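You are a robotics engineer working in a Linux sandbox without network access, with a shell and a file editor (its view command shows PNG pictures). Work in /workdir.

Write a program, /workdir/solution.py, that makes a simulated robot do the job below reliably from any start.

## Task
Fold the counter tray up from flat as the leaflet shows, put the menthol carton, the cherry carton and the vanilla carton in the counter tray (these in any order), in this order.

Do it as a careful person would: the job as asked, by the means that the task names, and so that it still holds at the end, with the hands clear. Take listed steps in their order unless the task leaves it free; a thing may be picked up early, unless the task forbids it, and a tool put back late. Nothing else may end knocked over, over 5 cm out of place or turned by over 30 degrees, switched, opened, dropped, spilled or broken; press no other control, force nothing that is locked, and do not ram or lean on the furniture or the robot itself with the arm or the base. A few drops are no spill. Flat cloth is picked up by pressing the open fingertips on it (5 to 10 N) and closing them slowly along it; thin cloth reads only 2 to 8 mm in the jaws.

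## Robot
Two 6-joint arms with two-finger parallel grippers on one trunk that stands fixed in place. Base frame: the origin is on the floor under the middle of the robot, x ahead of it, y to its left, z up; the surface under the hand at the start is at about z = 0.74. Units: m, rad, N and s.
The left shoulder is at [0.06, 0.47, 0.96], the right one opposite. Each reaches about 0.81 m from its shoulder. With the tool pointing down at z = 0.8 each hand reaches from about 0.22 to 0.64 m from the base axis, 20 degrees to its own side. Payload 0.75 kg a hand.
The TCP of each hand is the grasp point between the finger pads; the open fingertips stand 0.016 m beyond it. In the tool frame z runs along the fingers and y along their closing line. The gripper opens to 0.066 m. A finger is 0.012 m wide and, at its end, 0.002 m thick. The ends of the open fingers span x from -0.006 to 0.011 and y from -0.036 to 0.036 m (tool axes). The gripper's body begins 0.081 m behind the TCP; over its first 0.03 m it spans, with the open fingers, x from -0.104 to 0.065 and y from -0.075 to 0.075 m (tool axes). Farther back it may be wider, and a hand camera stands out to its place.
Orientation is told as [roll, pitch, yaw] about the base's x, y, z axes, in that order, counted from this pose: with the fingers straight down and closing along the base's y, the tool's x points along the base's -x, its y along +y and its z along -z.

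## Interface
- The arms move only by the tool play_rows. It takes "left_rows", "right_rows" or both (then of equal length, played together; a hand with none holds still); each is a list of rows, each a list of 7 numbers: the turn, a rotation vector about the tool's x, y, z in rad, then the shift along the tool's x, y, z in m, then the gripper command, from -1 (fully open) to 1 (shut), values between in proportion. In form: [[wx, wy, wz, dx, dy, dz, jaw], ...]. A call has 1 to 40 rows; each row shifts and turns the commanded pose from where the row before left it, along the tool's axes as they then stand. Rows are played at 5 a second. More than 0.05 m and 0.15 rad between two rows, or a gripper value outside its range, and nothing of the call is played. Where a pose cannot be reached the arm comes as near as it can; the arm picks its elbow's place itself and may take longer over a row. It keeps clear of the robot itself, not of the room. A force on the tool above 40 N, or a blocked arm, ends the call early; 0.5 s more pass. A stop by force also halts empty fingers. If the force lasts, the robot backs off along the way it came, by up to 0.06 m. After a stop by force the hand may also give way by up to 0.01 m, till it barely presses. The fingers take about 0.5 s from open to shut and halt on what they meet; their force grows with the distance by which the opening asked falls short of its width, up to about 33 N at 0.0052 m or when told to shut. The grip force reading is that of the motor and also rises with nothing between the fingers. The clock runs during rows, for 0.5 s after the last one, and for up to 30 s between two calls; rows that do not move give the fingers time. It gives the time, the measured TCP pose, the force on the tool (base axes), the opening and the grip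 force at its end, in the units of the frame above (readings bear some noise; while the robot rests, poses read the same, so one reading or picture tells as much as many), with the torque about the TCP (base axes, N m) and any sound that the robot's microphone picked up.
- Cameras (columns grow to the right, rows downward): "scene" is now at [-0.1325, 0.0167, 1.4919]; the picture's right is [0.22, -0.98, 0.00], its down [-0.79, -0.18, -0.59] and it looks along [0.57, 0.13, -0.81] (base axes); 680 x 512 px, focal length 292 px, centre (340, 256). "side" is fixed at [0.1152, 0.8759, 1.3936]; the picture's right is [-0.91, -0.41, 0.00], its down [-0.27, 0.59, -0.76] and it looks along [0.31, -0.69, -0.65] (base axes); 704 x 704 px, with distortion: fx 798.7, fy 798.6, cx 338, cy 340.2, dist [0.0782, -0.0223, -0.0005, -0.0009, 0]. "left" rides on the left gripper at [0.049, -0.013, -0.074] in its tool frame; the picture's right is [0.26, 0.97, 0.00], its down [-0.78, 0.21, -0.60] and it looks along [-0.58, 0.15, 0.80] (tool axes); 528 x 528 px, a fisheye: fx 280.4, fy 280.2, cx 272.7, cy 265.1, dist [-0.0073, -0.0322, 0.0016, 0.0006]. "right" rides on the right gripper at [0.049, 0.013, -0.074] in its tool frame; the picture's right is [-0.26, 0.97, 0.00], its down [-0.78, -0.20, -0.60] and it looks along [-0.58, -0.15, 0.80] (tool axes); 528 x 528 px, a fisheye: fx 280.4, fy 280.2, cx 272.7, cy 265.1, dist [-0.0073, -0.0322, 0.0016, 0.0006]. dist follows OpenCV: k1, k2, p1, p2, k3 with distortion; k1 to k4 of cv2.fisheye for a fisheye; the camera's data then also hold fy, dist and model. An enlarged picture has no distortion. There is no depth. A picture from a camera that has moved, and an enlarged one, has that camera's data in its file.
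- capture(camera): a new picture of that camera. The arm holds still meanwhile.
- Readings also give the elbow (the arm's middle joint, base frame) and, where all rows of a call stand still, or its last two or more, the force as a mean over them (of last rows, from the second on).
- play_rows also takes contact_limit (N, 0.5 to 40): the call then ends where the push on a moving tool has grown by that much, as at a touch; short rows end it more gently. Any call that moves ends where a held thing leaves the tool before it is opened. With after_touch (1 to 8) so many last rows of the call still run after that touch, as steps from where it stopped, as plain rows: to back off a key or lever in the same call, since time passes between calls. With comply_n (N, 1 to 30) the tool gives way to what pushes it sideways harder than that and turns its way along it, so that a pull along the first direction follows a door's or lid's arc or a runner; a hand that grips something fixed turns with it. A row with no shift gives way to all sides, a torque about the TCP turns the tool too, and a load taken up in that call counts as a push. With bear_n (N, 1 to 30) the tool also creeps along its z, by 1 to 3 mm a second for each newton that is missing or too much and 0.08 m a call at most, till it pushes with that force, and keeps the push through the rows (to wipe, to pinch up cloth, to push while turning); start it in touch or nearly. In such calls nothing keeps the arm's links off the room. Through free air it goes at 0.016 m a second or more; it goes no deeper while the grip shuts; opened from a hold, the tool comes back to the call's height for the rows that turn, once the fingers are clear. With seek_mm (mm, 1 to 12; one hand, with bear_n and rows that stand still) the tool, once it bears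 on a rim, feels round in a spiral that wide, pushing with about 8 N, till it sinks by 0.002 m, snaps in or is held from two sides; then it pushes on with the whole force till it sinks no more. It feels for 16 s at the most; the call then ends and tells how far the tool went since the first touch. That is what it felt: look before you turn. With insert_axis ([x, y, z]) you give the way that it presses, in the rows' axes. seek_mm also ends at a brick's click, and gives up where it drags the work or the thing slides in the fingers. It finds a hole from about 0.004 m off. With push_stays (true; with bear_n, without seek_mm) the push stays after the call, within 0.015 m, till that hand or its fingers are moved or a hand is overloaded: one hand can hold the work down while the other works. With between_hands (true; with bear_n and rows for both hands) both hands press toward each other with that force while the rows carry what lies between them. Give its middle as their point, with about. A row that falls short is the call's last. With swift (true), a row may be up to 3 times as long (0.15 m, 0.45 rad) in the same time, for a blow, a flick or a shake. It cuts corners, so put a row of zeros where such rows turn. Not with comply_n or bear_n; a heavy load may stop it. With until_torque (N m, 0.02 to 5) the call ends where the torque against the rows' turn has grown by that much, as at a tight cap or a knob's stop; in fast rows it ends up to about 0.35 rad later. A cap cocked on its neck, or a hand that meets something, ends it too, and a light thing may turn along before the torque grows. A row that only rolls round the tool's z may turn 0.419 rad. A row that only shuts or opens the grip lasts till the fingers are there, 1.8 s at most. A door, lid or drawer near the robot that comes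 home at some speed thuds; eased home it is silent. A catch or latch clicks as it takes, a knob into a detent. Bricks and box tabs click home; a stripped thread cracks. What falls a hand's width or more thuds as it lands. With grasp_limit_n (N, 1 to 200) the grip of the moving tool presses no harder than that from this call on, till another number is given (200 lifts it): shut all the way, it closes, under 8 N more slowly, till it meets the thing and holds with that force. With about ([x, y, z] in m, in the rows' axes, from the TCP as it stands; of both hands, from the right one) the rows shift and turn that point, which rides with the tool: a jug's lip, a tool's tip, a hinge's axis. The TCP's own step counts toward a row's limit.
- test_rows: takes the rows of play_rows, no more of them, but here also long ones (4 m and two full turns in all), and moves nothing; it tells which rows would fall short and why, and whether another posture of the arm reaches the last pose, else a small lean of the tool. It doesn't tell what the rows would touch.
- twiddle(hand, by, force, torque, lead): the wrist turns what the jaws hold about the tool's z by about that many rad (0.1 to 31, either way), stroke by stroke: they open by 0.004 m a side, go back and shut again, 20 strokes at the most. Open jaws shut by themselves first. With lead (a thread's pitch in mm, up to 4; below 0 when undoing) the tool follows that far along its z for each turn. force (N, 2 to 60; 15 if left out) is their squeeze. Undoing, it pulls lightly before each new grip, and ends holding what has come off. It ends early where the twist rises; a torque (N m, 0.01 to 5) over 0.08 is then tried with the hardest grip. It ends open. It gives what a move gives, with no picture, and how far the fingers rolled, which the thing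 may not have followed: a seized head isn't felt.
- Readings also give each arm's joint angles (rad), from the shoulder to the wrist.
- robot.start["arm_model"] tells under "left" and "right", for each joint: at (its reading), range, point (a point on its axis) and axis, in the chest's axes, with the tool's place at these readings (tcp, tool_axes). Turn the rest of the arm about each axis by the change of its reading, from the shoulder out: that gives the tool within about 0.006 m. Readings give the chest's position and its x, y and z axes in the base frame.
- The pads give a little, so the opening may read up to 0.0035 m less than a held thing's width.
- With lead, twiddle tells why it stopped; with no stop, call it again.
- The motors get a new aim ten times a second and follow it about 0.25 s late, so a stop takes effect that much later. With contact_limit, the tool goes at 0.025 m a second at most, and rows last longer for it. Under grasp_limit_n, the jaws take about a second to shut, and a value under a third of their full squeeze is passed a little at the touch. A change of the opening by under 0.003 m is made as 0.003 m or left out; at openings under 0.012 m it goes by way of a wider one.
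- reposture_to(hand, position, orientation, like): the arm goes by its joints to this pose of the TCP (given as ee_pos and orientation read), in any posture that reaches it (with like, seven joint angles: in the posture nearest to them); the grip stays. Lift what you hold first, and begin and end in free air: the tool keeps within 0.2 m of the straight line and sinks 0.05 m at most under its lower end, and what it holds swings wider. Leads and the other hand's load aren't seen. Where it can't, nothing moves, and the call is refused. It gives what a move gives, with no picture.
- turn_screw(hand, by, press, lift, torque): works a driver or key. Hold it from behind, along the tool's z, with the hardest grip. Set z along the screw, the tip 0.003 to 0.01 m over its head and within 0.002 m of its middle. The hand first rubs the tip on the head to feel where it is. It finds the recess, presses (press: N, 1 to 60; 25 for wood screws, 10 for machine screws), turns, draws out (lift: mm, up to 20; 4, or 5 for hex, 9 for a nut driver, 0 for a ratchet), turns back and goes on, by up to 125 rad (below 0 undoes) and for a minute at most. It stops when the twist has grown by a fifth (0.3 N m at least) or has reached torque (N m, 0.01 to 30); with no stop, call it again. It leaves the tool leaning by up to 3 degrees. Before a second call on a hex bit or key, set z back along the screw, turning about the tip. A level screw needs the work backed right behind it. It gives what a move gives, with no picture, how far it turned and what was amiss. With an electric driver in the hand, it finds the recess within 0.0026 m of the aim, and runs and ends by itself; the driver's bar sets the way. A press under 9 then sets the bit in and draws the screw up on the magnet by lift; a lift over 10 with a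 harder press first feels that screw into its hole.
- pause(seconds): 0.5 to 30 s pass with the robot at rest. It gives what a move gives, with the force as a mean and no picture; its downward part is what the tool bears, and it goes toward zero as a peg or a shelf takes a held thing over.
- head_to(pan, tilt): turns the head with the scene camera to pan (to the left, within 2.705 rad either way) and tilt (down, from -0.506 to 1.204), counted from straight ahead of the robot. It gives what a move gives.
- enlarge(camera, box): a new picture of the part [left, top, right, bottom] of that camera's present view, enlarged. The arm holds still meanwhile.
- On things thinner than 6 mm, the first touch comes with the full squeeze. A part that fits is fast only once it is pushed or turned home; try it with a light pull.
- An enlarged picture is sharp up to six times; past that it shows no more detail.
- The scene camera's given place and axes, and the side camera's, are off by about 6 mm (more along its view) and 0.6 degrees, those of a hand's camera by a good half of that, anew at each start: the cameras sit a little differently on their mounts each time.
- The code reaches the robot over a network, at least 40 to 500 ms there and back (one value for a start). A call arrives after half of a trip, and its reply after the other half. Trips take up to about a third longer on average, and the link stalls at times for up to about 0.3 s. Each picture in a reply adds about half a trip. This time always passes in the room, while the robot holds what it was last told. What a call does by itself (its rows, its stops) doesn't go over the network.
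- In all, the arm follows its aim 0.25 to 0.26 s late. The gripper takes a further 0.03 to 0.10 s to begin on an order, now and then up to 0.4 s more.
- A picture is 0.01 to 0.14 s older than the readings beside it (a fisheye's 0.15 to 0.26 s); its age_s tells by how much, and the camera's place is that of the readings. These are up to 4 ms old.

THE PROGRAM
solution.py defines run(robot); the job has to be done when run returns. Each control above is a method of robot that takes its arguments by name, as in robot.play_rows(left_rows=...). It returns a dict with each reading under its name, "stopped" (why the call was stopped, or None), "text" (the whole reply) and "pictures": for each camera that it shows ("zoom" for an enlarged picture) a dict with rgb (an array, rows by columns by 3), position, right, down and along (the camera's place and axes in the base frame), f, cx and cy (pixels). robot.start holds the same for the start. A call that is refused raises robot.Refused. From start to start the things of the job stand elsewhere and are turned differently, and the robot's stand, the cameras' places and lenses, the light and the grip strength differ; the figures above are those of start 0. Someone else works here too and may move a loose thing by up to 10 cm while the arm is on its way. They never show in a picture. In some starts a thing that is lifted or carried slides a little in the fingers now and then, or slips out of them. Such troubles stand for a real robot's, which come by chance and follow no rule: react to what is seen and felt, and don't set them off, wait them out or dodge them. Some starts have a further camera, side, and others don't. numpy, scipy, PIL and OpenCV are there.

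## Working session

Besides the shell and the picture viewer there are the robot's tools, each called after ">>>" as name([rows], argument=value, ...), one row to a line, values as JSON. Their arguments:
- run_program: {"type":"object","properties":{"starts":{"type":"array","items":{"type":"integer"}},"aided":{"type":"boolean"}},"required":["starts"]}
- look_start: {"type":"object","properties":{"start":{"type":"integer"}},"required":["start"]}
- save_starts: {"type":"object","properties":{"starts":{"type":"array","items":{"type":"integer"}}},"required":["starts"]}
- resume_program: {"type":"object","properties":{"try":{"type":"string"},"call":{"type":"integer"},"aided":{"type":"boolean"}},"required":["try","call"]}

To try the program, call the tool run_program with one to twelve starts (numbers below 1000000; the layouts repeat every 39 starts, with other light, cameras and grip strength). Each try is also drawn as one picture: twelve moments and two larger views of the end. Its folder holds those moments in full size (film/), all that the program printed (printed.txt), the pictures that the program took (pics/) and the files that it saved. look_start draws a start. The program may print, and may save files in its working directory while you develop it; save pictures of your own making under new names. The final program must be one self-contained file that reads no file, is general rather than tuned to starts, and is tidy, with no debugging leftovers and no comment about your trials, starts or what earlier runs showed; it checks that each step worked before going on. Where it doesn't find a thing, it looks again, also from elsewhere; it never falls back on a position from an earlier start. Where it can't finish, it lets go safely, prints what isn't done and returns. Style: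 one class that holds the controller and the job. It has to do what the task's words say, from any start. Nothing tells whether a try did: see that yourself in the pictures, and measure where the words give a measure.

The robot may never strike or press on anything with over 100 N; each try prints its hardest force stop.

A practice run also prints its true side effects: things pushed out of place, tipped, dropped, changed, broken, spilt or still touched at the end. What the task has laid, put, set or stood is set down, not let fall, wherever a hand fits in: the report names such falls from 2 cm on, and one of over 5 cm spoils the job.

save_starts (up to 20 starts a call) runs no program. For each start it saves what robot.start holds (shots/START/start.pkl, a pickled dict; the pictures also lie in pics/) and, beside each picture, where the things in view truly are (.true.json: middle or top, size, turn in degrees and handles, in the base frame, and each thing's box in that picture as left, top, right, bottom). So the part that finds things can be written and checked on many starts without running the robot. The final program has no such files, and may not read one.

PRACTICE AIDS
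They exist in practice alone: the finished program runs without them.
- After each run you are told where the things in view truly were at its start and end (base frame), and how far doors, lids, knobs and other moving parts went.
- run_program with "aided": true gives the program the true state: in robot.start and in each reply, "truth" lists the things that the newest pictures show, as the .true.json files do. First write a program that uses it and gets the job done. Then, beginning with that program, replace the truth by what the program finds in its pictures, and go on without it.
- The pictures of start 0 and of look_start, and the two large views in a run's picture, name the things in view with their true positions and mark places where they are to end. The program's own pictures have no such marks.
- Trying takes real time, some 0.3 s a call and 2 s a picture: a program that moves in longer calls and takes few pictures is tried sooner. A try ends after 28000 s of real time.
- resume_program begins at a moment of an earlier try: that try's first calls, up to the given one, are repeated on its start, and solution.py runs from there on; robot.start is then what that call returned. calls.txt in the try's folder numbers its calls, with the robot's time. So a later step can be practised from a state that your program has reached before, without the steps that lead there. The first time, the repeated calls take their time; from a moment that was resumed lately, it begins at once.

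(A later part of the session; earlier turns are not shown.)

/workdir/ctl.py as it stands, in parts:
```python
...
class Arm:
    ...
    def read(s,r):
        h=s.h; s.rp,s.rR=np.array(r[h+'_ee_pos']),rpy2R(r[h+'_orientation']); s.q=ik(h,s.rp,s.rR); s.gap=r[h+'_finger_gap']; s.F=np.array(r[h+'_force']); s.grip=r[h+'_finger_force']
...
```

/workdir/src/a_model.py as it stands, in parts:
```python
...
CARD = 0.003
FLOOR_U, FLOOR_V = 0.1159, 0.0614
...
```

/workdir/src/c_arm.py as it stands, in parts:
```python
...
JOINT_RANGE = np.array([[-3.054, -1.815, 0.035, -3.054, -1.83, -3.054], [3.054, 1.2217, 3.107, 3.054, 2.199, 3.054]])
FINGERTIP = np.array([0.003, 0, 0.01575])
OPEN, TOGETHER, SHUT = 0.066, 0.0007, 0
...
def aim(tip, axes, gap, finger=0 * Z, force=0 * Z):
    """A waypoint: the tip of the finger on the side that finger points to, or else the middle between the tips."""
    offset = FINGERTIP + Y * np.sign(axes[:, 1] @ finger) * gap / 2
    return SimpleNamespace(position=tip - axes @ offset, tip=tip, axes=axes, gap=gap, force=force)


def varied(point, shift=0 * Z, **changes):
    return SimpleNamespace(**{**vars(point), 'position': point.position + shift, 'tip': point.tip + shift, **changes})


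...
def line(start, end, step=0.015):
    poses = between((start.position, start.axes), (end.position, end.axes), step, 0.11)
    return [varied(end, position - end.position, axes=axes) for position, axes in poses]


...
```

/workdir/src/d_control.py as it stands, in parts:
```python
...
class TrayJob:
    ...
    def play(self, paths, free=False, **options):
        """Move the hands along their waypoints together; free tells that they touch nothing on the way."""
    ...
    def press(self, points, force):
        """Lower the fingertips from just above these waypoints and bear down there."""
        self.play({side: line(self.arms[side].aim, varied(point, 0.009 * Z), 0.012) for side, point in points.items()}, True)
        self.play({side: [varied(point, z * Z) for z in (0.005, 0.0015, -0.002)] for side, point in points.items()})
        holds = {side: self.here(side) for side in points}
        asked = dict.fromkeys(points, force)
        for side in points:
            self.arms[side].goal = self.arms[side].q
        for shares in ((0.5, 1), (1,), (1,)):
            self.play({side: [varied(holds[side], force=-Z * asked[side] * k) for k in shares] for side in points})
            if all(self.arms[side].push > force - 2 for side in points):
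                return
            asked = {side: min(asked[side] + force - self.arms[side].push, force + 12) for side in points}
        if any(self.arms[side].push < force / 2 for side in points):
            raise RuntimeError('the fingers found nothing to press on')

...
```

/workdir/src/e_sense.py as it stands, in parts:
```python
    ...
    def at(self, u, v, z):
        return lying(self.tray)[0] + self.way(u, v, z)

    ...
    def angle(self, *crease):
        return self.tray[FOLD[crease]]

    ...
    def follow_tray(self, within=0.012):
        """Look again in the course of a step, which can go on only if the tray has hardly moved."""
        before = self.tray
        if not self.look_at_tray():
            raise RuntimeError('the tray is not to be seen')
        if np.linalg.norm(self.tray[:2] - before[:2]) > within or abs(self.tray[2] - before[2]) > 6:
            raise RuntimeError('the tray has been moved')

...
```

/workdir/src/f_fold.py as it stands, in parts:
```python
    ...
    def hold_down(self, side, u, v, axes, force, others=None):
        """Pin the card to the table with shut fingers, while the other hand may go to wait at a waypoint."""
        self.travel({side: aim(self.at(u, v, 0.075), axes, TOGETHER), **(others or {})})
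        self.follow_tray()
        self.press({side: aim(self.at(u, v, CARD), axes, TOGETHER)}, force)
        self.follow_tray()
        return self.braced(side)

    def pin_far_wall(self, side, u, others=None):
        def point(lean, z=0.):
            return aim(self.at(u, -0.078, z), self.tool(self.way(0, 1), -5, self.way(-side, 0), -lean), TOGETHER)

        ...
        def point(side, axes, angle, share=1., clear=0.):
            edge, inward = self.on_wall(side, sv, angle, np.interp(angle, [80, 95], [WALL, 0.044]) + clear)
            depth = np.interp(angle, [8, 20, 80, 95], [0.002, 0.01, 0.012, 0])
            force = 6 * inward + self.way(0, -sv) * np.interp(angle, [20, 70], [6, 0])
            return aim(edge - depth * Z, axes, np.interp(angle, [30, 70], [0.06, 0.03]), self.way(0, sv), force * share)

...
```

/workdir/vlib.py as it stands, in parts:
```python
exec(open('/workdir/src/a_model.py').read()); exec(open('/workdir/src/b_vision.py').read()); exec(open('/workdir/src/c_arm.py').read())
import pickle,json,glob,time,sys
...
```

```bash
cd /workdir; cat src/g_job.py src/h_main.py; cat dev.py; cat mk2.py
```

```text
    # -- The cartons ----------------------------------------------------------------------------

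    def in_the_way(self, pose):
        """Whether a carton at this pose would meet the tray on its way to the bench, or the hands at work there."""
        zones = [(at, size) for at in np.linspace(self.tray[:3], self.bench, 6) for size in ((0.24, 0.075), (0.18, 0.125))]
        zones += [(np.r_[at[:2], self.tray[2]], size) for at, size in zones]
        zones += [(self.bench, (0.275, 0.07)), (self.bench, (0.2, 0.15))]
        corners = carton_corners(pose)
        corners = np.vstack([corners, corners.mean(0)])
        return any((np.abs(local(at, corners)[:, :2]) < size).all(1).any() for at, size in zones)

    def spare_places(self, name):
        """Free places on the table for a carton, the nearest and handiest first."""
        pose = self.cartons[name]
        others = [other for key, other in self.cartons.items() if key != name]
        places = [np.array([x, y, 0]) for x in np.arange(0.29, 0.56, 0.04) for y in np.arange(-0.51, 0.52, 0.03)]
        places.sort(key=lambda at: np.linalg.norm(at[:2] - pose[:2]) + 0.5 * abs(at[0] - 0.4))
        return (at for at in places
                if self.on_table(at, 0.06) and all(np.linalg.norm(at[:2] - other[:2]) > 0.11 for other in others)
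                and not any(self.in_the_way(at + [dx, dy, 0]) for dx in (-0.02, 0.02) for dy in (-0.025, 0.025)))

    def grip_on(self, pose, grip, gap, height=0.):
        """The waypoint for a carton at this pose; grip is the hand's turn, pitch and roll against the carton."""
        half_turn, pitch, roll = grip
        axes = spin(Z, pose[2] + half_turn) @ spin(Y, pitch) @ spin(X, roll) @ DOWN
        return aim(lying(pose)[0] + Z * (height + CARTON[2] - 0.019), axes, gap)

    def plan_move(self, name, places, height, sides=SIGNS):
        """A hand, a grip and a place with which a carton can be taken and set down, or None."""
        pose = self.cartons[name]
        gap = 0.056 if self.slot_of(pose) is not None else OPEN
        rolls = (0,) if height else (0, 10, -10, 20, -20)
        grips = sorted(itertools.product((0, 180), (0, 12, -12, 24, -24, 36, -36), rolls),
                       key=lambda grip: abs(grip[1]) + 2 * abs(grip[2]))

        def suits(side, at, grip, gap, height):
            return all(self.is_clear(side, self.grip_on(at, grip, gap, height + up), name) for up in (0, 0.045, 0.09))

        takes = [(side, grip) for grip in grips for side in sorted(sides, key=lambda side: -side * pose[1])
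                 if suits(side, pose, grip, gap, 0)][:12]
        for at, (side, grip) in itertools.product(places, takes):
            for turned in (0, 180):
                goal = at + [0, 0, turned - grip[0]]
                if suits(side, goal, grip, 0.052, height):
                    return side, grip, goal, gap
        return None

    def carry_path(self, side, name, end):
        """From where the hand holds a carton to a waypoint, as low as the tray and the other cartons allow."""
        path = swing(side, self.arms[side].aim, end)
        path = [point for a, b in zip([self.arms[side].aim] + path, path) for point in line(a, b, 0.02)]
        heights = []
        for point in path:
            near_tray = (np.abs(local(self.tray, point.tip)[:2]) < (0.2 if self.is_folded() else 0.31, 0.145)).all()
            near_carton = any(np.linalg.norm(pose[:2] - point.tip[:2]) < 0.12 for key, pose in self.cartons.items() if key != name)
            heights.append(0.075 if near_tray and 'squared' in self.done else 0.062 if near_carton else 0.018)
        base = TABLE + CARTON[2] - 0.019
        path = [varied(point, Z * (base + height - point.tip[2])) for point, height in zip(path, heights)]
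        return line(self.arms[side].aim, path[0]) + [p for a, b in zip(path, path[1:]) for p in line(a, b, 0.025)]

    def move_carton(self, name, side, grip, goal, gap, height):
        """Take a carton, checking by the hand's camera that it is still there, and set it down gently at goal."""
        pose, arm = self.cartons[name], self.arms[side]
        floor = CARD if self.slot_of(pose) is not None else 0
        self.travel({side: self.grip_on(pose, grip, gap, 0.075)})
        self.anchor(side)
        seen = find_carton(*self.hand_view(side), table_grid(pose[:2], (0.16, 0.16), 0.001), name, lambda _: True)
        if seen is None or np.linalg.norm(seen[:2] - pose[:2]) > 0.025:
            raise RuntimeError(f'the {name} carton is not where it was')
        seen[2] = pose[2] + (seen[2] - pose[2] + 90) % 180 - 90
        self.go(side, self.grip_on(seen, grip, gap, 0.04))
        self.go(side, self.grip_on(seen, grip, gap, floor), 0.012)
        self.play({side: [varied(arm.aim, gap=SHUT)] * 3}, grasp_limit_n=CARTON_GRIP)
        arm.grips = 'carton'
        self.check_hold(side, name)
        taken = self.here(side).tip[2] - arm.aim.tip[2]
        self.play({side: self.carry_path(side, name, self.grip_on(goal, grip, SHUT, height))}, free=True)
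        self.check_hold(side, name)
        if height:
            before = self.tray
            self.follow_tray(within=0.03)
            goal = np.r_[self.at(*local(before, lying(goal)[0]))[:2], goal[2] + self.tray[2] - before[2]]
            self.go(side, self.grip_on(goal, grip, SHUT, 0.07))
        self.go(side, self.grip_on(goal, grip, SHUT, height + taken + 0.012), 0.012)
        self.go(side, self.grip_on(goal, grip, SHUT, height + taken - 0.002), 0.004, free=False)
        self.let_go(side)
        self.cartons[name] = goal

    def check_hold(self, side, name):
        if not CARTON[1] - 0.007 < self.arms[side].gap < CARTON[1] + 0.008:
            raise RuntimeError(f'the {name} carton is not held well')

    def let_go(self, side):
        arm = self.arms[side]
        self.play({side: [varied(arm.aim, gap=min(arm.gap + 0.008, OPEN), force=0 * Z)] * 3}, grasp_limit_n=200)
        arm.grips = None
        self.lift([side], 0.07)

    def slot_of(self, pose):
        """Which third of the folded tray a carton stands in, or None if it is not in the tray."""
        u, v, _ = local(self.tray, lying(pose)[0])
        return int(np.clip(round(u / SLOT_PITCH), -1, 1)) if self.is_folded() and abs(u) < 0.1 and abs(v) < 0.05 else None

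    def slot_pose(self, slot):
        return np.r_[self.at(slot * SLOT_PITCH, 0, 0)[:2], self.tray[2] - 90]

    def put_aside(self, name):
        move = self.plan_move(name, itertools.islice(self.spare_places(name), 30), 0)
        if move is None:
            raise RuntimeError(f'the {name} carton cannot be moved')
        self.move_carton(name, *move, 0)

    def put_in(self, name):
        """Put a carton into a free third of the tray, or else make the move that prepares for that."""
        taken = {self.slot_of(pose): key for key, pose in self.cartons.items() if key != name}
        free = [slot for slot in sorted((1, 0, -1), key=lambda slot: -slot * self.cartons[name][1]) if slot not in taken]
        move = self.plan_move(name, [self.slot_pose(slot) for slot in free], CARD)
        if move is None and 0 in taken:
            name, move = taken[0], self.plan_move(taken[0], [self.slot_pose(slot) for slot in free], CARD)
        if move is None:
            return self.put_aside(name)
        return self.move_carton(name, *move, CARD)

    def seek_carton(self, name):
        """Look for a carton that the head does not see with the hands' cameras, from above."""
        for side, y in itertools.product(SIGNS, (0.12, 0.4)):
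            self.travel({side: aim(np.array([0.33, side * y, TABLE + 0.25]), spin(Y, 15) @ DOWN, OPEN)})
            pose = find_carton(*self.hand_view(side), table_grid((0.5, side * y), (0.3, 0.3), 0.002), name, lambda _: True)
            self.park()
            if pose is not None:
                self.cartons[name] = pose
                return self.put_in(name) if self.slot_of(pose) is None else self.done.add(('found', name))
        raise RuntimeError(f'the {name} carton was not found')

    # -- The job --------------------------------------------------------------------------------

    def is_rolled(self, su):
        return self.angle('outer', su) > 80 and self.angle('top', su) + self.angle('inner', su) > 150

    def is_folded(self):
        return all(self.is_rolled(su) and ('seated', su) in self.done for su in SIGNS)

    def folding_step(self):
        """The leaflet's next step for the tray as it is now: long walls, ears, then each end."""
        if self.angle('wall', 1) < 12 and self.angle('wall', -1) < 4:
            return self.crack,
        if self.angle('wall', 1) < 12:
            return self.raise_near_wall,
        for sv in (-1, 1):
            if self.angle('wall', sv) < 45:
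                return self.scoop_wall, sv
        for sv in (-1, 1):
            if self.angle('wall', sv) > 88:
                self.done.add(('creased', sv))
            if ('creased', sv) not in self.done:
                return self.crease_wall, sv
        for su, sv in itertools.product(SIGNS, SIGNS):
            if self.angle('outer', su) < 15 and self.angle('ear', su, sv) < 75:
                return self.fold_ear, su, sv
        for su in SIGNS:
            if self.is_rolled(su):
                if ('seated', su) not in self.done:
                    return self.seat_end, su
                continue
            self.done.discard(('seated', su))
            if self.angle('outer', su) < 15:
                return self.raise_end, su
            for sv in SIGNS:
                if abs(self.angle('wall', sv) - UPRIGHT) > 2 and self.tries.get((self.set_wall.__name__, sv), 0) < 3:
                    return self.set_wall, sv
            return self.roll_end, su
        return None

    def next_step(self):
        """What to do next, as a method and its arguments, or None when the job is done."""
        if 'rough' not in self.done:
            return self.calibrate, 'rough', 4
        if self.bench is None:
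            self.bench = self.choose_bench()
        if not self.is_folded():
            for name, pose in self.cartons.items():
                if name not in self.unseen and self.in_the_way(pose):
                    return self.put_aside, name
        if self.off_bench():
            return self.drag_tray, self.bench
        if 'squared' not in self.done:
            return self.calibrate, 'squared', len(VIEWS)
        if not self.is_folded():
            return self.folding_step()
        for name in CARTON_COLOURS:
            if name in self.unseen and ('found', name) not in self.done:
                return self.seek_carton, name
            if self.slot_of(self.cartons[name]) is None:
                return self.put_in, name
        return None

    def recover(self):
        """Set down or let go of what the hands hold, and raise them."""
        for side, arm in self.arms.items():
            if arm.grips == 'carton' and arm.gap > 0.03:
                self.go(side, varied(arm.aim, Z * (TABLE + CARD + CARTON[2] - 0.019 - arm.aim.tip[2])), 0.008, free=False)
            if arm.grips:
                self.let_go(side)
        low = [side for side, arm in self.arms.items() if arm.aim.tip[2] < TABLE + 0.09]
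        if low:
            self.lift(low)

    def run(self):
        self.wake()
        while True:
            self.survey()
            step = self.next_step()
            if step is None:
                return
            key = (step[0].__name__, *(a for a in step[1:] if not isinstance(a, np.ndarray)))
            self.tries[key] = self.tries.get(key, 0) + 1
            if self.tries[key] > 8:
                print('Not done:', *key)
                return
            self.heard = ''
            try:
                step[0](*step[1:])
            except RuntimeError as trouble:
                print(f'{key[0]}: {trouble}')
                self.recover()
            self.park()


def run(robot):
    TrayJob(robot).run()
import pickle, time, traceback, sys as _sys
np.set_printoptions(precision=1, suppress=True, linewidth=220)
_LOG = open('log.txt', 'w')
def print(*a):
    __import__('builtins').print(*a, file=_LOG, flush=True)
def _caller():
    f = _sys._getframe(2); names = []
    while f and f.f_code.co_name != 'run':
        if f.f_code.co_name not in ('play', 'wrapped'): names.append(f.f_code.co_name)
        f = f.f_back
    return '<'.join(names[:2])
class Done(BaseException): pass
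class Dev(TrayJob):
    n = 0; truth = None; t = 0
    def note(self, reply):
        if reply is not self.robot.start: self.n += 1
        self.t = reply.get('t', self.t)
        if reply.get('truth'): self.truth = {t['name']: t for t in reply['truth']}
        for l in reply['text'].split('\n'):
            if not l.startswith(('t:', 'left_', 'right_', 'chest', 'head pan', 'left joints allow', 'right joints allow', 'taken', 'stops so far')) and 'times; it has' not in l and reply is not self.robot.start: print('   >>', l[:160])
        if 'left_force' in reply: self.F = {s: np.array(reply[HAND[s] + '_force']) for s in SIGNS}
        return super().note(reply)
    def tru(self):
        T = self.truth
        if not T or 'counter tray' not in T: return ''
        t = T['counter tray']; o = f"({t['centre'][0]*1e3:.0f},{t['centre'][1]*1e3:.0f},{t['yaw']%180:.0f},t{t['tilt']})"
        for n in sorted(T):
            if 'now' in T[n] and abs(T[n]['now']) > 1.5: o += ' ' + ''.join(w[0] for w in n.split()[2:]) + f"={T[n]['now']:.0f}"
        return o
    def play(self, paths, free=False, **kw):
        who = _caller()
        if SPLIT and not free and who.split('<')[0] in SPLIT and max(map(len, paths.values())) > SPLIT[who.split('<')[0]]:
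            m = SPLIT[who.split('<')[0]]
            for k in range(0, max(map(len, paths.values())), m): self.logged(who, {s: (p[k:k + m] or p[-1:]) for s, p in paths.items()}, free, **kw)
            return
        self.logged(who, paths, free, **kw)
    def logged(self, who, paths, free, **kw):
        try: TrayJob.play(self, paths, free, **kw)
        finally:
            o = f'  {self.n} {who}'
            for s in paths:
                a = self.arms[s]; h = self.here(s); tip = (local(self.tray, a.aim.tip) if self.tray is not None else a.aim.tip) * 1e3
                o += f" {HAND[s][0]}@{tip.round().astype(int).tolist()} e{(h.position - a.aim.position) * 1e3} F{self.F[s].round().astype(int).tolist()} g{a.gap * 1e3:.0f}".replace(', ', ',')
            if not who.startswith('travel') or max(np.linalg.norm(self.here(s).position - self.arms[s].aim.position) for s in paths) > 0.003: print(o, '' if free else self.tru())
            if who.split('<')[0] in PICS and not free and 'side' in self.robot.start['pictures']: self.note(self.robot.capture(camera='side'))
    def look_at_tray(self, folds_too=False):
        ok = super().look_at_tray(folds_too); s = self.tray
        names = 'bw fw rbe rfe lbe lfe row rwt riw low lwt liw'.split()
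        print(' LOOK' if folds_too else '  look', self.n, ok, f"({s[0]*1e3:.1f},{s[1]*1e3:.1f},{s[2]:.1f})", ' '.join(f'{n}={a:.1f}' for n, a in zip(names, s[3:]) if abs(a) > 2.5 and folds_too), '| true', self.tru() if folds_too else self.tru().split(' ')[0])
        return ok
    def sight(self, side, view, camera):
        k = len(self.sightings); super().sight(side, view, camera)
        print('  sight', side, (self.sightings[-1].camera[0] - camera[0]) * 1e3 if len(self.sightings) > k else 'none')
    def calibrate(self, stage, count):
        super().calibrate(stage, count)
        print('  cal', [np.degrees(a.offsets) for a in self.arms.values()], self.scene_change * 1e3)
    def next_step(self):
        step = super().next_step()
        cs = ' '.join(f"{n[0]}({p[0]*1e3:.0f},{p[1]*1e3:.0f},{p[2]%180:.0f})" for n, p in self.cartons.items())
        if cs != getattr(self, 'cs', '') and (not step or step[0].__name__ in ('calibrate', 'put_aside', 'put_in', 'drag_tray', 'seek_carton')): print('  cartons', cs, 'unseen', self.unseen, 'stand', None if self.table.stand is None else self.table.stand[:, :2].ravel() * 100, 'bench', self.bench if self.bench is None else self.bench * [1e3, 1e3, 1])
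        self.cs = cs
        print('STEP', self.n, f't={self.t:.0f} real={time.time() - T0:.0f}', step and (step[0].__name__, *step[1:]))
        self.steps = getattr(self, 'steps', 0) + 1
        if step and (step[0].__name__ in UNTIL or self.steps > MAXSTEPS): raise Done
        return step
    def survey(self):
        d = {k: v for k, v in vars(self).items() if k not in ('robot', 'last_view', 'steps')}
        d['scene'] = {**d['scene'], 'rgb': np.zeros(d['scene']['rgb'].shape[:2] + (0,))}; d['table'] = None
        pickle.dump(d, open(f'state_{self.n}.pkl', 'wb')); print('MARK', self.n)
        super().survey()
    def wake(self):
        if STATE is None: return super().wake()
        vars(self).update(STATE)
def run(robot):
    global T0; T0 = time.time()
    try: Dev(robot).run()
    except Done: pass
    except Exception: print(traceback.format_exc())
import sys,base64,glob,argparse
ap=argparse.ArgumentParser(); ap.add_argument('-r',nargs=2); ap.add_argument('-u',default=''); ap.add_argument('-m',type=int,default=99); ap.add_argument('-s',default=''); ap.add_argument('-p',default=''); ap.add_argument('-f',action='store_true'); ap.add_argument('-x'); a=ap.parse_args()
src=''.join(open(f).read() for f in sorted(glob.glob('src/*.py')))
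if not a.f:
    st='None'
    if a.r: st=f'pickle.loads(__import__("base64").b64decode({base64.b64encode(open(glob.glob(f"runs/{a.r[0]}_*")[0]+f"/state_{a.r[1]}.pkl","rb").read())!r}))'
    src+=open('dev.py').read()+f"\nUNTIL={a.u.split(',')!r}\nMAXSTEPS={a.m}\nSPLIT={ {k.split(':')[0]:int(k.split(':')[1]) for k in a.s.split(',') if k}!r}\nPICS={a.p.split(',')!r}\n"+(open(a.x).read() if a.x else '')+f"STATE={st}\n"
compile(src,'solution.py','exec'); open('solution.py','w').write(src)
```

```bash
cd /workdir; cat lastrun.sh; ls runs | tail -5
```

```text
#!/bin/bash
ls -d /workdir/runs/* | tail -${1:-1}
066_start33
067_start33
068_start33
069_start33
070_start33
```

```bash
cd /workdir; python3 mk2.py -r 070 80 -m 3 && echo ok
```

```text
ok
```

>>> resume_program(try="070_start33", call=80, aided=true)

```text
start 33: the program ran to its end; ended at 186 s after 47 calls; force stops 0; side effects: none; picture: runs/071_start33/film.png
truly, at the start (base frame, m): counter tray middle [0.383, 0.014, 0.741], turned 88.0 degrees; menthol carton middle [0.546, 0.413, 0.762], turned -117.0 degrees; counter tray inside top [0.379, 0.014, 0.743], turned 88.0 degrees; cherry carton middle [0.604, -0.29, 0.762], turned 134.0 degrees; vanilla carton middle [0.396, -0.309, 0.762], turned -142.0 degrees; counter tray right wall top middle [0.388, 0.186, 0.741], turned to 0.0 degrees (shut 90.0, open 0.0); counter tray right outer wall middle [0.387, 0.156, 0.741], turned to 0.0 degrees (shut 90.0, open 0.0); counter tray right inner wall middle [0.389, 0.216, 0.741], turned to 0.0 degrees (shut 90.0, open 0.0); counter tray right back ear middle [0.3, 0.156, 0.741], turned to 0.0 degrees (shut 90.0, open 0.0); counter tray right front ear middle [0.474, 0.151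, 0.741], turned to 0.0 degrees (shut 90.0, open 0.0); counter tray back wall middle [0.295, 0.016, 0.741], turned to 0.0 degrees (shut 90.0, open 0.0); counter tray front wall middle [0.472, 0.012, 0.741], turned to 0.0 degrees (shut 90.0, open 0.0); counter tray left inner wall middle [0.378, -0.188, 0.741], turned to 0.0 degrees (shut 90.0, open 0.0); counter tray left wall top middle [0.379, -0.158, 0.741], turned to 0.0 degrees (shut 90.0, open 0.0); counter tray left outer wall middle [0.38, -0.129, 0.741], turned to 0.0 degrees (shut 90.0, open 0.0); counter tray left back ear middle [0.293, -0.123, 0.741], turned to 0.0 degrees (shut 90.0, open 0.0)
truly, at the end (base frame, m): counter tray middle [0.388, 0.01, 0.741], turned 88.0 degrees; menthol carton middle [0.546, 0.413, 0.762], turned -117.0 degrees; counter tray inside top [0.384, 0.01, 0.743], turned 88.0 degrees; cherry carton middle [0.604, -0.29, 0.762], turned 134.0 degrees; vanilla carton middle [0.405, -0.331, 0.762], turned 180.0 degrees; counter tray right inner wall middle [0.395, 0.211, 0.743], turned to -0.0 degrees (shut 90.0, open 0.0); counter tray left inner wall middle [0.381, -0.192, 0.742], turned to -0.0 degrees (shut 90.0, open 0.0); counter tray right wall top middle [0.394, 0.182, 0.742], turned to -0.0 degrees (shut 90.0, open 0.0); counter tray left wall top middle [0.382, -0.163, 0.742], turned to -0.0 degrees (shut 90.0, open 0.0); counter tray right outer wall middle [0.393, 0.152, 0.742], turned to 0.7 degrees (shut 90.0, open 0.0); counter tray right back ear middle [0.306, 0.152, 0.742], turned to -0.0 degrees (shut 90.0, open 0.0); counter tray left outer wall middle [0.383, -0.133, 0.742], turned to 0.7 degrees (shut 90.0, open 0.0); counter tray right front ear middle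 [0.48, 0.146, 0.745], turned to 0.2 degrees (shut 90.0, open 0.0); counter tray left back ear middle [0.296, -0.127, 0.742], turned to -0.0 degrees (shut 90.0, open 0.0); counter tray left front ear middle [0.469, -0.133, 0.745], turned to 0.1 degrees (shut 90.0, open 0.0)
truly, parts that move: counter tray right wall top turns from 90 (shut) to 0 (open) degrees: 0 at the start, 0 to 0 on the way, -0 at the end; counter tray right outer wall turns from 90 (shut) to 0 (open) degrees: 0 at the start, 0 to 2.1 on the way, 0.7 at the end; counter tray right inner wall turns from 90 (shut) to 0 (open) degrees: 0 at the start, 0 to 0 on the way, -0 at the end; counter tray right back ear turns from 90 (shut) to 0 (open) degrees: 0 at the start, 0 to 0 on the way, -0 at the end; counter tray right front ear turns from 90 (shut) to 0 (open) degrees: 0 at the start, 0 to 0.2 on the way, 0.2 at the end; counter tray back wall turns from 90 (shut) to 0 (open) degrees: 0 at the start, 0 to 1.7 on the way, 1 at the end; counter tray front wall turns from 90 (shut) to 0 (open) degrees: 0 at the start, 0 to 9.3 on the way, 7.5 at the end; counter tray left inner wall turns from 90 (shut) to 0 (open) degrees: 0 at the start, 0 to 0 on the way, -0 at the end
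```

```bash
cd /workdir; cat $(./lastrun.sh)/log.txt | cut -c1-190
```

```text
MARK 80
 LOOK 82 True (389.6,14.8,89.1)  | true (383,14,88,t0)
STEP 82 t=115 real=2 ('crack',)
  83 travel<hold_down l@[10,-78,75] e[-2.9  1.5 -2.9] F[-8,8,1] g0 r@[-60,120,75] e[-1.  -4.2 -3.2] F[-2,-7,1] g40 
  look 84 True (389.4,14.9,89.1)  | true (383,14,88,t0)
  85 press<hold_down l@[10,-78,12] e[ 1.7 -1.8  3.3] F[2,-1,2] g0 
  86 press<hold_down l@[10,-78,1] e[ 1.8 -2.3  4.7] F[-9,8,6] g0 (385,13,88,t0)
  87 press<hold_down l@[8,-80,6] e[ 0.7 -0.6 -0.5] F[8,-8,16] g0 (385,12,88,t0)
  88 press<hold_down l@[8,-80,6] e[ 0.6 -0.6 -0.6] F[9,-8,20] g0 (385,12,88,t0)
  look 89 True (391.5,13.3,88.9)  | true (385,12,88,t0)
  90 go<crack r@[-60,120,8] e[-0.  -0.4  0.6] F[0,1,2] g40 
  91 go<crack r@[-60,120,-2] e[ 0.2 -2.5  4.5] F[-5,-12,14] g40 (385,12,88,t0)
  92 crack r@[-60,113,3] e[-1.2  0.2 -0.4] F[-17,-12,6] g42 l@[9,-78,6] e[ 0.7 -0.6 -0.6] F[11,-4,19] g0 (385,12,88,t0)
  93 crack r@[-60,110,33] e[-0.7 -0.4 -0.7] F[-7,1,5] g42 l@[9,-78,6] e[ 1.1 -0.3 -0.6] F[9,-3,18] g0 (387,12,88,t9) bw=2 fw=9 low=2 row=2
  94 crack r@[-60,122,35] e[ 1.3  0.7 -0.1] F[5,10,-4] g40 l@[9,-78,6] e[ 1.1 -0.2 -0.6] F[8,-8,19] g0 (387,12,88,t9) fw=8 low=2 row=2
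  95 lift<crack l@[9,-78,88] e[ 1.1 -0.1  0.2] F[0,0,-5] g0 r@[-60,122,117] e[ 0.1  0.8 -0.8] F[-1,-2,-5] g40 (386,12,88,t0) fw=8
MARK 98
 LOOK 100 True (392.3,13.4,88.9) fw=7.6 | true (386,12,88,t0)
STEP 100 t=146 real=17 ('raise_near_wall',)
  look 102 True (392.2,13.5,88.9)  | true (386,12,88,t0)
  103 press<hold_down l@[10,-78,12] e[ 1.8 -2.4  4.5] F[3,-2,3] g0 
  104 press<hold_down l@[10,-78,1] e[ 1.5 -2.6  5. ] F[-9,8,5] g0 (386,12,88,t8) fw=8
  105 press<hold_down l@[7,-80,6] e[ 0.2 -0.4 -0.4] F[-4,4,11] g0 (387,12,88,t8) fw=8
  106 press<hold_down l@[7,-80,6] e[ 0.4 -0.3 -0.8] F[14,-13,23] g0 (387,12,88,t8) fw=8
  look 107 False (392.2,13.5,88.9)  | true (387,12,88,t8)
raise_near_wall: the tray is not to be seen
  108 lift<recover l@[7,-80,88] e[ 1.  -1.2  0.8] F[0,0,-5] g0 (385,13,88,t0) fw=8
MARK 111
 LOOK 113 True (391.6,13.5,88.9) fw=7.2 | true (385,13,88,t0)
STEP 113 t=165 real=26 ('raise_near_wall',)
  114 travel<hold_down l@[10,-78,75] e[-1.6  2.7 -4.6] F[-11,10,2] g0 r@[-60,123,112] e[-0.3  0.9 -0.5] F[-4,-10,0] g40 
  look 115 True (391.4,13.6,88.9)  | true (385,13,88,t0)
  116 press<hold_down l@[10,-78,12] e[-1.2  1.3 -1.6] F[2,-2,3] g0 
  117 press<hold_down l@[10,-78,1] e[ 1.5 -1.7  4.6] F[-12,12,5] g0 (388,10,88,t8) fw=8
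  118 press<hold_down l@[8,-80,6] e[ 0.1 -0.2 -0.4] F[9,-8,16] g0 (389,10,88,t7) fw=8
  119 press<hold_down l@[8,-80,6] e[ 0.1 -0.2 -0.4] F[2,-1,19] g0 (389,10,88,t7) fw=8
  120 press<hold_down l@[8,-80,6] e[ 0.1 -0.2 -0.4] F[-5,5,19] g0 (389,10,88,t7) fw=8
  look 121 False (391.4,13.6,88.9)  | true (389,10,88,t7)
raise_near_wall: the tray is not to be seen
  122 lift<recover l@[8,-80,88] e[ 0.8 -1.1 -0.4] F[0,0,-5] g0 (388,10,88,t0) fw=8
MARK 125
 LOOK 127 True (394.4,10.7,88.5) fw=6.8 | true (388,10,88,t0)
STEP 127 t=185 real=36 ('raise_near_wall',)
```

```bash
cd /workdir; python3 - <<'E'
import re
def sub(f,a,b,c=1):
    s=open(f).read(); assert s.count(a)>=1,(f,a); open(f,'w').write(s.replace(a,b) if c==0 else s.replace(a,b,c))
sub('src/d_control.py','''        self.play({side: line(self.arms[side].aim, varied(point, 0.009 * Z), 0.012) for side, point in points.items()}, True)
        self.play({side: [varied(point, z * Z) for z in (0.005, 0.0015, -0.002)] for side, point in points.items()})
''','''        points = {side: varied(point, Z * TIP_WIDTH / 2 * abs(point.axes[2, 0])) for side, point in points.items()}
        self.play({side: line(self.arms[side].aim, varied(point, 0.009 * Z), 0.012) for side, point in points.items()}, True)
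        self.play({side: [varied(point, z * Z) for z in (0.005, 0.002, 0)] for side, point in points.items()})
''')
sub('src/c_arm.py','FINGERTIP = np.array([0.003, 0, 0.01575])','FINGERTIP, TIP_WIDTH = np.array([0.003, 0, 0.01575]), 0.012')
sub('src/f_fold.py','''        self.press({side: aim(self.at(u, v, CARD), axes, TOGETHER)}, force)
        self.follow_tray()
''','''        self.press({side: aim(self.at(u, v, CARD), axes, TOGETHER)}, force)
        if abs(v) < FLOOR_V or self.angle('wall', -1) < 3:
            self.follow_tray()
''')
E
cat > sub.py <<'E'
def sub(f,a,b,c=1):
    f='/workdir/src/'+[x for x in __import__('os').listdir('/workdir/src') if x.startswith(f)][0] if '.' not in f else f
    s=open(f).read(); assert s.count(a)>=1,(f,a); assert c!=1 or s.count(a)==1,('many',f,a); open(f,'w').write(s.replace(a,b))
E
python3 mk2.py -r 071 98 -m 3 && echo ok
```

```text
ok
```

>>> resume_program(try="071_start33", call=98, aided=true)

```text
start 33: the program ran to its end; ended at 277 s after 61 calls; force stops 0; side effects: none; picture: runs/072_start33/film.png
truly, at the start (base frame, m): counter tray middle [0.383, 0.014, 0.741], turned 88.0 degrees; menthol carton middle [0.546, 0.413, 0.762], turned -117.0 degrees; counter tray inside top [0.379, 0.014, 0.743], turned 88.0 degrees; cherry carton middle [0.604, -0.29, 0.762], turned 134.0 degrees; vanilla carton middle [0.396, -0.309, 0.762], turned -142.0 degrees; counter tray right wall top middle [0.388, 0.186, 0.741], turned to 0.0 degrees (shut 90.0, open 0.0); counter tray right outer wall middle [0.387, 0.156, 0.741], turned to 0.0 degrees (shut 90.0, open 0.0); counter tray right inner wall middle [0.389, 0.216, 0.741], turned to 0.0 degrees (shut 90.0, open 0.0); counter tray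 right back ear middle [0.3, 0.156, 0.741], turned to 0.0 degrees (shut 90.0, open 0.0); counter tray right front ear middle [0.474, 0.151, 0.741], turned to 0.0 degrees (shut 90.0, open 0.0); counter tray back wall middle [0.295, 0.016, 0.741], turned to 0.0 degrees (shut 90.0, open 0.0); counter tray front wall middle [0.472, 0.012, 0.741], turned to 0.0 degrees (shut 90.0, open 0.0); counter tray left inner wall middle [0.378, -0.188, 0.741], turned to 0.0 degrees (shut 90.0, open 0.0); counter tray left wall top middle [0.379, -0.158, 0.741], turned to 0.0 degrees (shut 90.0, open 0.0); counter tray left outer wall middle [0.38, -0.129, 0.741], turned to 0.0 degrees (shut 90.0, open 0.0); counter tray left back ear middle [0.293, -0.123, 0.741], turned to 0.0 degrees (shut 90.0, open 0.0)
truly, at the end (base frame, m): counter tray middle [0.387, 0.008, 0.741], turned 88.0 degrees; menthol carton middle [0.546, 0.413, 0.762], turned -117.0 degrees; counter tray inside top [0.383, 0.008, 0.743], turned 88.0 degrees; cherry carton middle [0.604, -0.29, 0.762], turned 134.0 degrees; vanilla carton middle [0.405, -0.331, 0.762], turned 180.0 degrees; counter tray right inner wall middle [0.395, 0.21, 0.742], turned to -0.0 degrees (shut 90.0, open 0.0); counter tray left inner wall middle [0.379, -0.193, 0.742], turned to -0.0 degrees (shut 90.0, open 0.0); counter tray right wall top middle [0.394, 0.181, 0.742], turned to -0.0 degrees (shut 90.0, open 0.0); counter tray right back ear middle [0.321, 0.151, 0.765], turned to -0.2 degrees (shut 90.0, open 0.0); counter tray left wall top middle [0.38, -0.164, 0.742], turned to -0.0 degrees (shut 90.0, open 0.0); counter tray right outer wall middle [0.392, 0.151, 0.742], turned to 0.0 degrees (shut 90.0, open 0.0); counter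 tray right front ear middle [0.462, 0.144, 0.766], turned to -11.2 degrees (shut 90.0, open 0.0); counter tray left back ear middle [0.31, -0.128, 0.765], turned to -0.2 degrees (shut 90.0, open 0.0); counter tray left front ear middle [0.451, -0.133, 0.766], turned to -11.2 degrees (shut 90.0, open 0.0); counter tray left outer wall middle [0.381, -0.134, 0.742], turned to 0.1 degrees (shut 90.0, open 0.0)
truly, parts that move: counter tray right wall top turns from 90 (shut) to 0 (open) degrees: 0 at the start, 0 to 0 on the way, -0 at the end; counter tray right outer wall turns from 90 (shut) to 0 (open) degrees: 0 at the start, 0 to 2.2 on the way, 0 at the end; counter tray right inner wall turns from 90 (shut) to 0 (open) degrees: 0 at the start, 0 to 0 on the way, -0 at the end; counter tray right back ear turns from 90 (shut) to 0 (open) degrees: 0 at the start, -0.2 to 0 on the way, -0.2 at the end; counter tray right front ear turns from 90 (shut) to 0 (open) degrees: 0 at the start, -29.6 to 0.2 on the way, -11.2 at the end; counter tray back wall turns from 90 (shut) to 0 (open) degrees: 0 at the start, 0 to 130.5 on the way, 65.8 at the end; counter tray front wall turns from 90 (shut) to 0 (open) degrees: 0 at the start, 0 to 147.5 on the way, 84.2 at the end; counter tray left inner wall turns from 90 (shut) to 0 (open) degrees: 0 at the start, 0 to 0 on the way, -0 at the end
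```

```bash
cd /workdir; cat $(./lastrun.sh)/log.txt | cut -c1-190
```

```text
MARK 98
 LOOK 100 True (392.3,13.4,88.9) fw=7.7 | true (386,12,88,t0)
STEP 100 t=146 real=2 ('raise_near_wall',)
  look 102 True (392.2,13.5,88.9)  | true (386,12,88,t0)
  103 press<hold_down l@[10,-78,14] e[ 0.5  0.7 -0.3] F[-8,9,2] g0 
  104 press<hold_down l@[10,-78,5] e[ 3.4 -2.4  4.5] F[-12,10,4] g0 (387,12,88,t0) fw=8
  105 press<hold_down l@[8,-82,9] e[-0.4  0.8 -3.7] F[8,-7,10] g0 (387,12,88,t8) fw=8
  106 press<hold_down l@[8,-82,9] e[-0.4  0.8 -3.9] F[10,-9,22] g0 (387,12,88,t8) fw=8
  107 go<raise_near_wall r@[-60,119,7] e[ 0.4  1.  -0.6] F[0,-1,3] g40 
  108 raise_near_wall r@[-54,36,99] e[-1.5  0.3 -0.7] F[1,8,-4] g40 (403,12,88,t44) bw=4 fw=44 low=2 row=2
  109 raise_near_wall r@[-60,37,102] e[-2.1  0.7 -2. ] F[-2,-3,5] g2 (403,12,88,t44) bw=3 fw=43 low=2 row=2
  110 raise_near_wall r@[-60,53,84] e[-1.4  1.4 -0.4] F[0,4,2] g2 (397,12,88,t34) bw=3 fw=34 low=2 row=2
  111 lift<raise_near_wall l@[8,-82,51] e[ 0.6 -2.   3. ] F[0,0,-5] g0 (398,12,88,t32) bw=4 fw=28
  112 go<raise_near_wall l@[198,-82,191] e[ 0.8 -1.2  1.7] F[10,-6,-1] g0 
  113 raise_near_wall r@[-60,50,15] e[ 0.3 -0.4 -1.9] F[-13,-10,6] g2 (391,13,87,t0) bw=130 fw=22
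  114 raise_near_wall r@[-60,67,19] e[2.1 4.8 2.4] F[4,6,-4] g24 (390,10,87,t0) bw=66 fw=22
  115 go<raise_near_wall r@[-60,88,75] e[-1.  -0.3 -1.6] F[3,8,-4] g24 
MARK 118
 LOOK 120 True (396.6,11.3,88.0) bw=64.0 fw=19.2 rwt=3.4 | true (390,10,87,t0)
STEP 120 t=188 real=23 ('scoop_wall', -1)
  121 travel<hold_down r@[-30,-20,75] e[-1.7 -3.1 -3.7] F[-4,-5,2] g0 
  look 122 True (396.6,11.4,87.9)  | true (390,10,87,t0)
  123 press<hold_down r@[-30,-20,15] e[-0.1  0.9  1.4] F[-4,-5,4] g0 
  124 press<hold_down r@[-30,-20,6] e[-0.5  0.2  1.1] F[-8,-8,6] g0 (390,10,87,t0) bw=66 fw=22
  125 press<hold_down r@[-30,-19,7] e[-0.  -0.1 -0.3] F[7,7,16] g0 (390,10,87,t0) bw=66 fw=22
  126 press<hold_down r@[-30,-19,7] e[-0.  -0.2 -0.4] F[9,10,20] g0 (390,10,87,t0) bw=66 fw=22
  look 127 True (396.7,11.4,88.0)  | true (390,10,87,t0)
  128 travel<work_wall l@[50,-121,79] e[-0.6  2.6 -2.9] F[-8,7,2] g60 
  129 go<work_wall l@[20,-121,9] e[ 0.4 -0.1  1.6] F[-8,7,3] g60 
  130 scoop_wall l@[20,-102,30] e[-0.5 -0.7  2. ] F[-9,7,2] g49 r@[-30,-19,7] e[-0.1 -0.8 -0.6] F[13,13,22] g0 (389,10,87,t0) bw=66 fw=48
  131 lift<scoop_wall l@[20,-102,112] e[1.2 0.  0.9] F[0,-1,-4] g49 r@[-30,-19,89] e[-0.1 -1.4 -2.6] F[-1,-2,-6] g0 (389,9,87,t0) bw=66 fw=48
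MARK 134
 LOOK 136 True (394.6,9.7,87.9) bw=64.4 fw=54.1 rfe=2.6 lfe=2.8 rwt=4.3 riw=-2.7 | true (389,9,87,t0)
STEP 136 t=224 real=41 ('crease_wall', -1)
  137 travel<hold_down r@[-30,20,75] e[-3.3 -3.  -1.7] F[-2,-4,2] g0 
  look 138 True (394.8,9.7,87.9)  | true (389,9,87,t0)
  139 press<hold_down r@[-30,20,15] e[-0.3  0.9  0.1] F[-5,-6,4] g0 
  140 press<hold_down r@[-30,20,6] e[-1.1  1.4  1.3] F[-6,-8,4] g0 (389,9,87,t0) bw=66 fw=48
  141 press<hold_down r@[-29,21,7] e[ 0.2  0.2 -0.5] F[6,6,18] g0 (389,9,87,t0) bw=66 fw=48
  142 press<hold_down r@[-29,21,7] e[ 0.1  0.1 -0.5] F[7,6,20] g0 (389,9,87,t0) bw=66 fw=48
  143 press<hold_down r@[-29,21,7] e[ 0.1  0.1 -0.5] F[5,6,23] g0 (389,9,87,t0) bw=66 fw=48
  look 144 True (394.9,10.3,88.0)  | true (389,9,87,t0)
  146 go<work_wall l@[20,-103,26] e[2.2 1.3 1.9] F[-8,10,4] g0 
  147 crease_wall l@[20,-23,31] e[ 3.6 -0.8 -0.2] F[12,-5,10] g0 (388,9,88,t0) bw=66 fw=143 lfe=-19 rfe=-19
  148 crease_wall l@[20,-86,39] e[-0.2 -0.2 -0.8] F[-10,8,2] g0 (388,9,88,t0) bw=66 fw=76 lfe=-5 rfe=-5
  149 crease_wall l@[20,-23,31] e[ 1.8 -1.4 -1.6] F[12,-7,11] g0 (388,9,88,t0) bw=66 fw=146 lfe=-25 rfe=-25
  150 crease_wall l@[20,-86,39] e[-0.2 -0.5 -1.3] F[-9,8,2] g0 (388,9,88,t0) bw=66 fw=81 lfe=-9 rfe=-9
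  151 crease_wall l@[20,-23,31] e[ 0.6 -2.3 -2.4] F[11,-8,13] g0 (387,9,88,t0) bw=66 fw=148 lfe=-30 rfe=-30
  152 crease_wall l@[20,-86,39] e[-0.  -0.4 -1.5] F[-10,8,2] g0 (387,9,88,t0) bw=66 fw=84 lfe=-11 rfe=-11
  153 go<crease_wall l@[60,-86,99] e[ 0.4 -0.8 -2.3] F[11,-8,-3] g0 
  154 lift<crease_wall r@[-29,21,89] e[-0.3  0.6 -1.1] F[0,0,-6] g0 (387,8,88,t0) bw=66 fw=84 lfe=-11 rfe=-11
MARK 157
 LOOK 159 True (392.9,9.3,88.3) bw=64.4 fw=85.8 rfe=-11.1 lfe=-11.8 | true (387,8,88,t0) lfe=-11 rfe=-11
STEP 159 t=276 real=67 ('crease_wall', -1)
```

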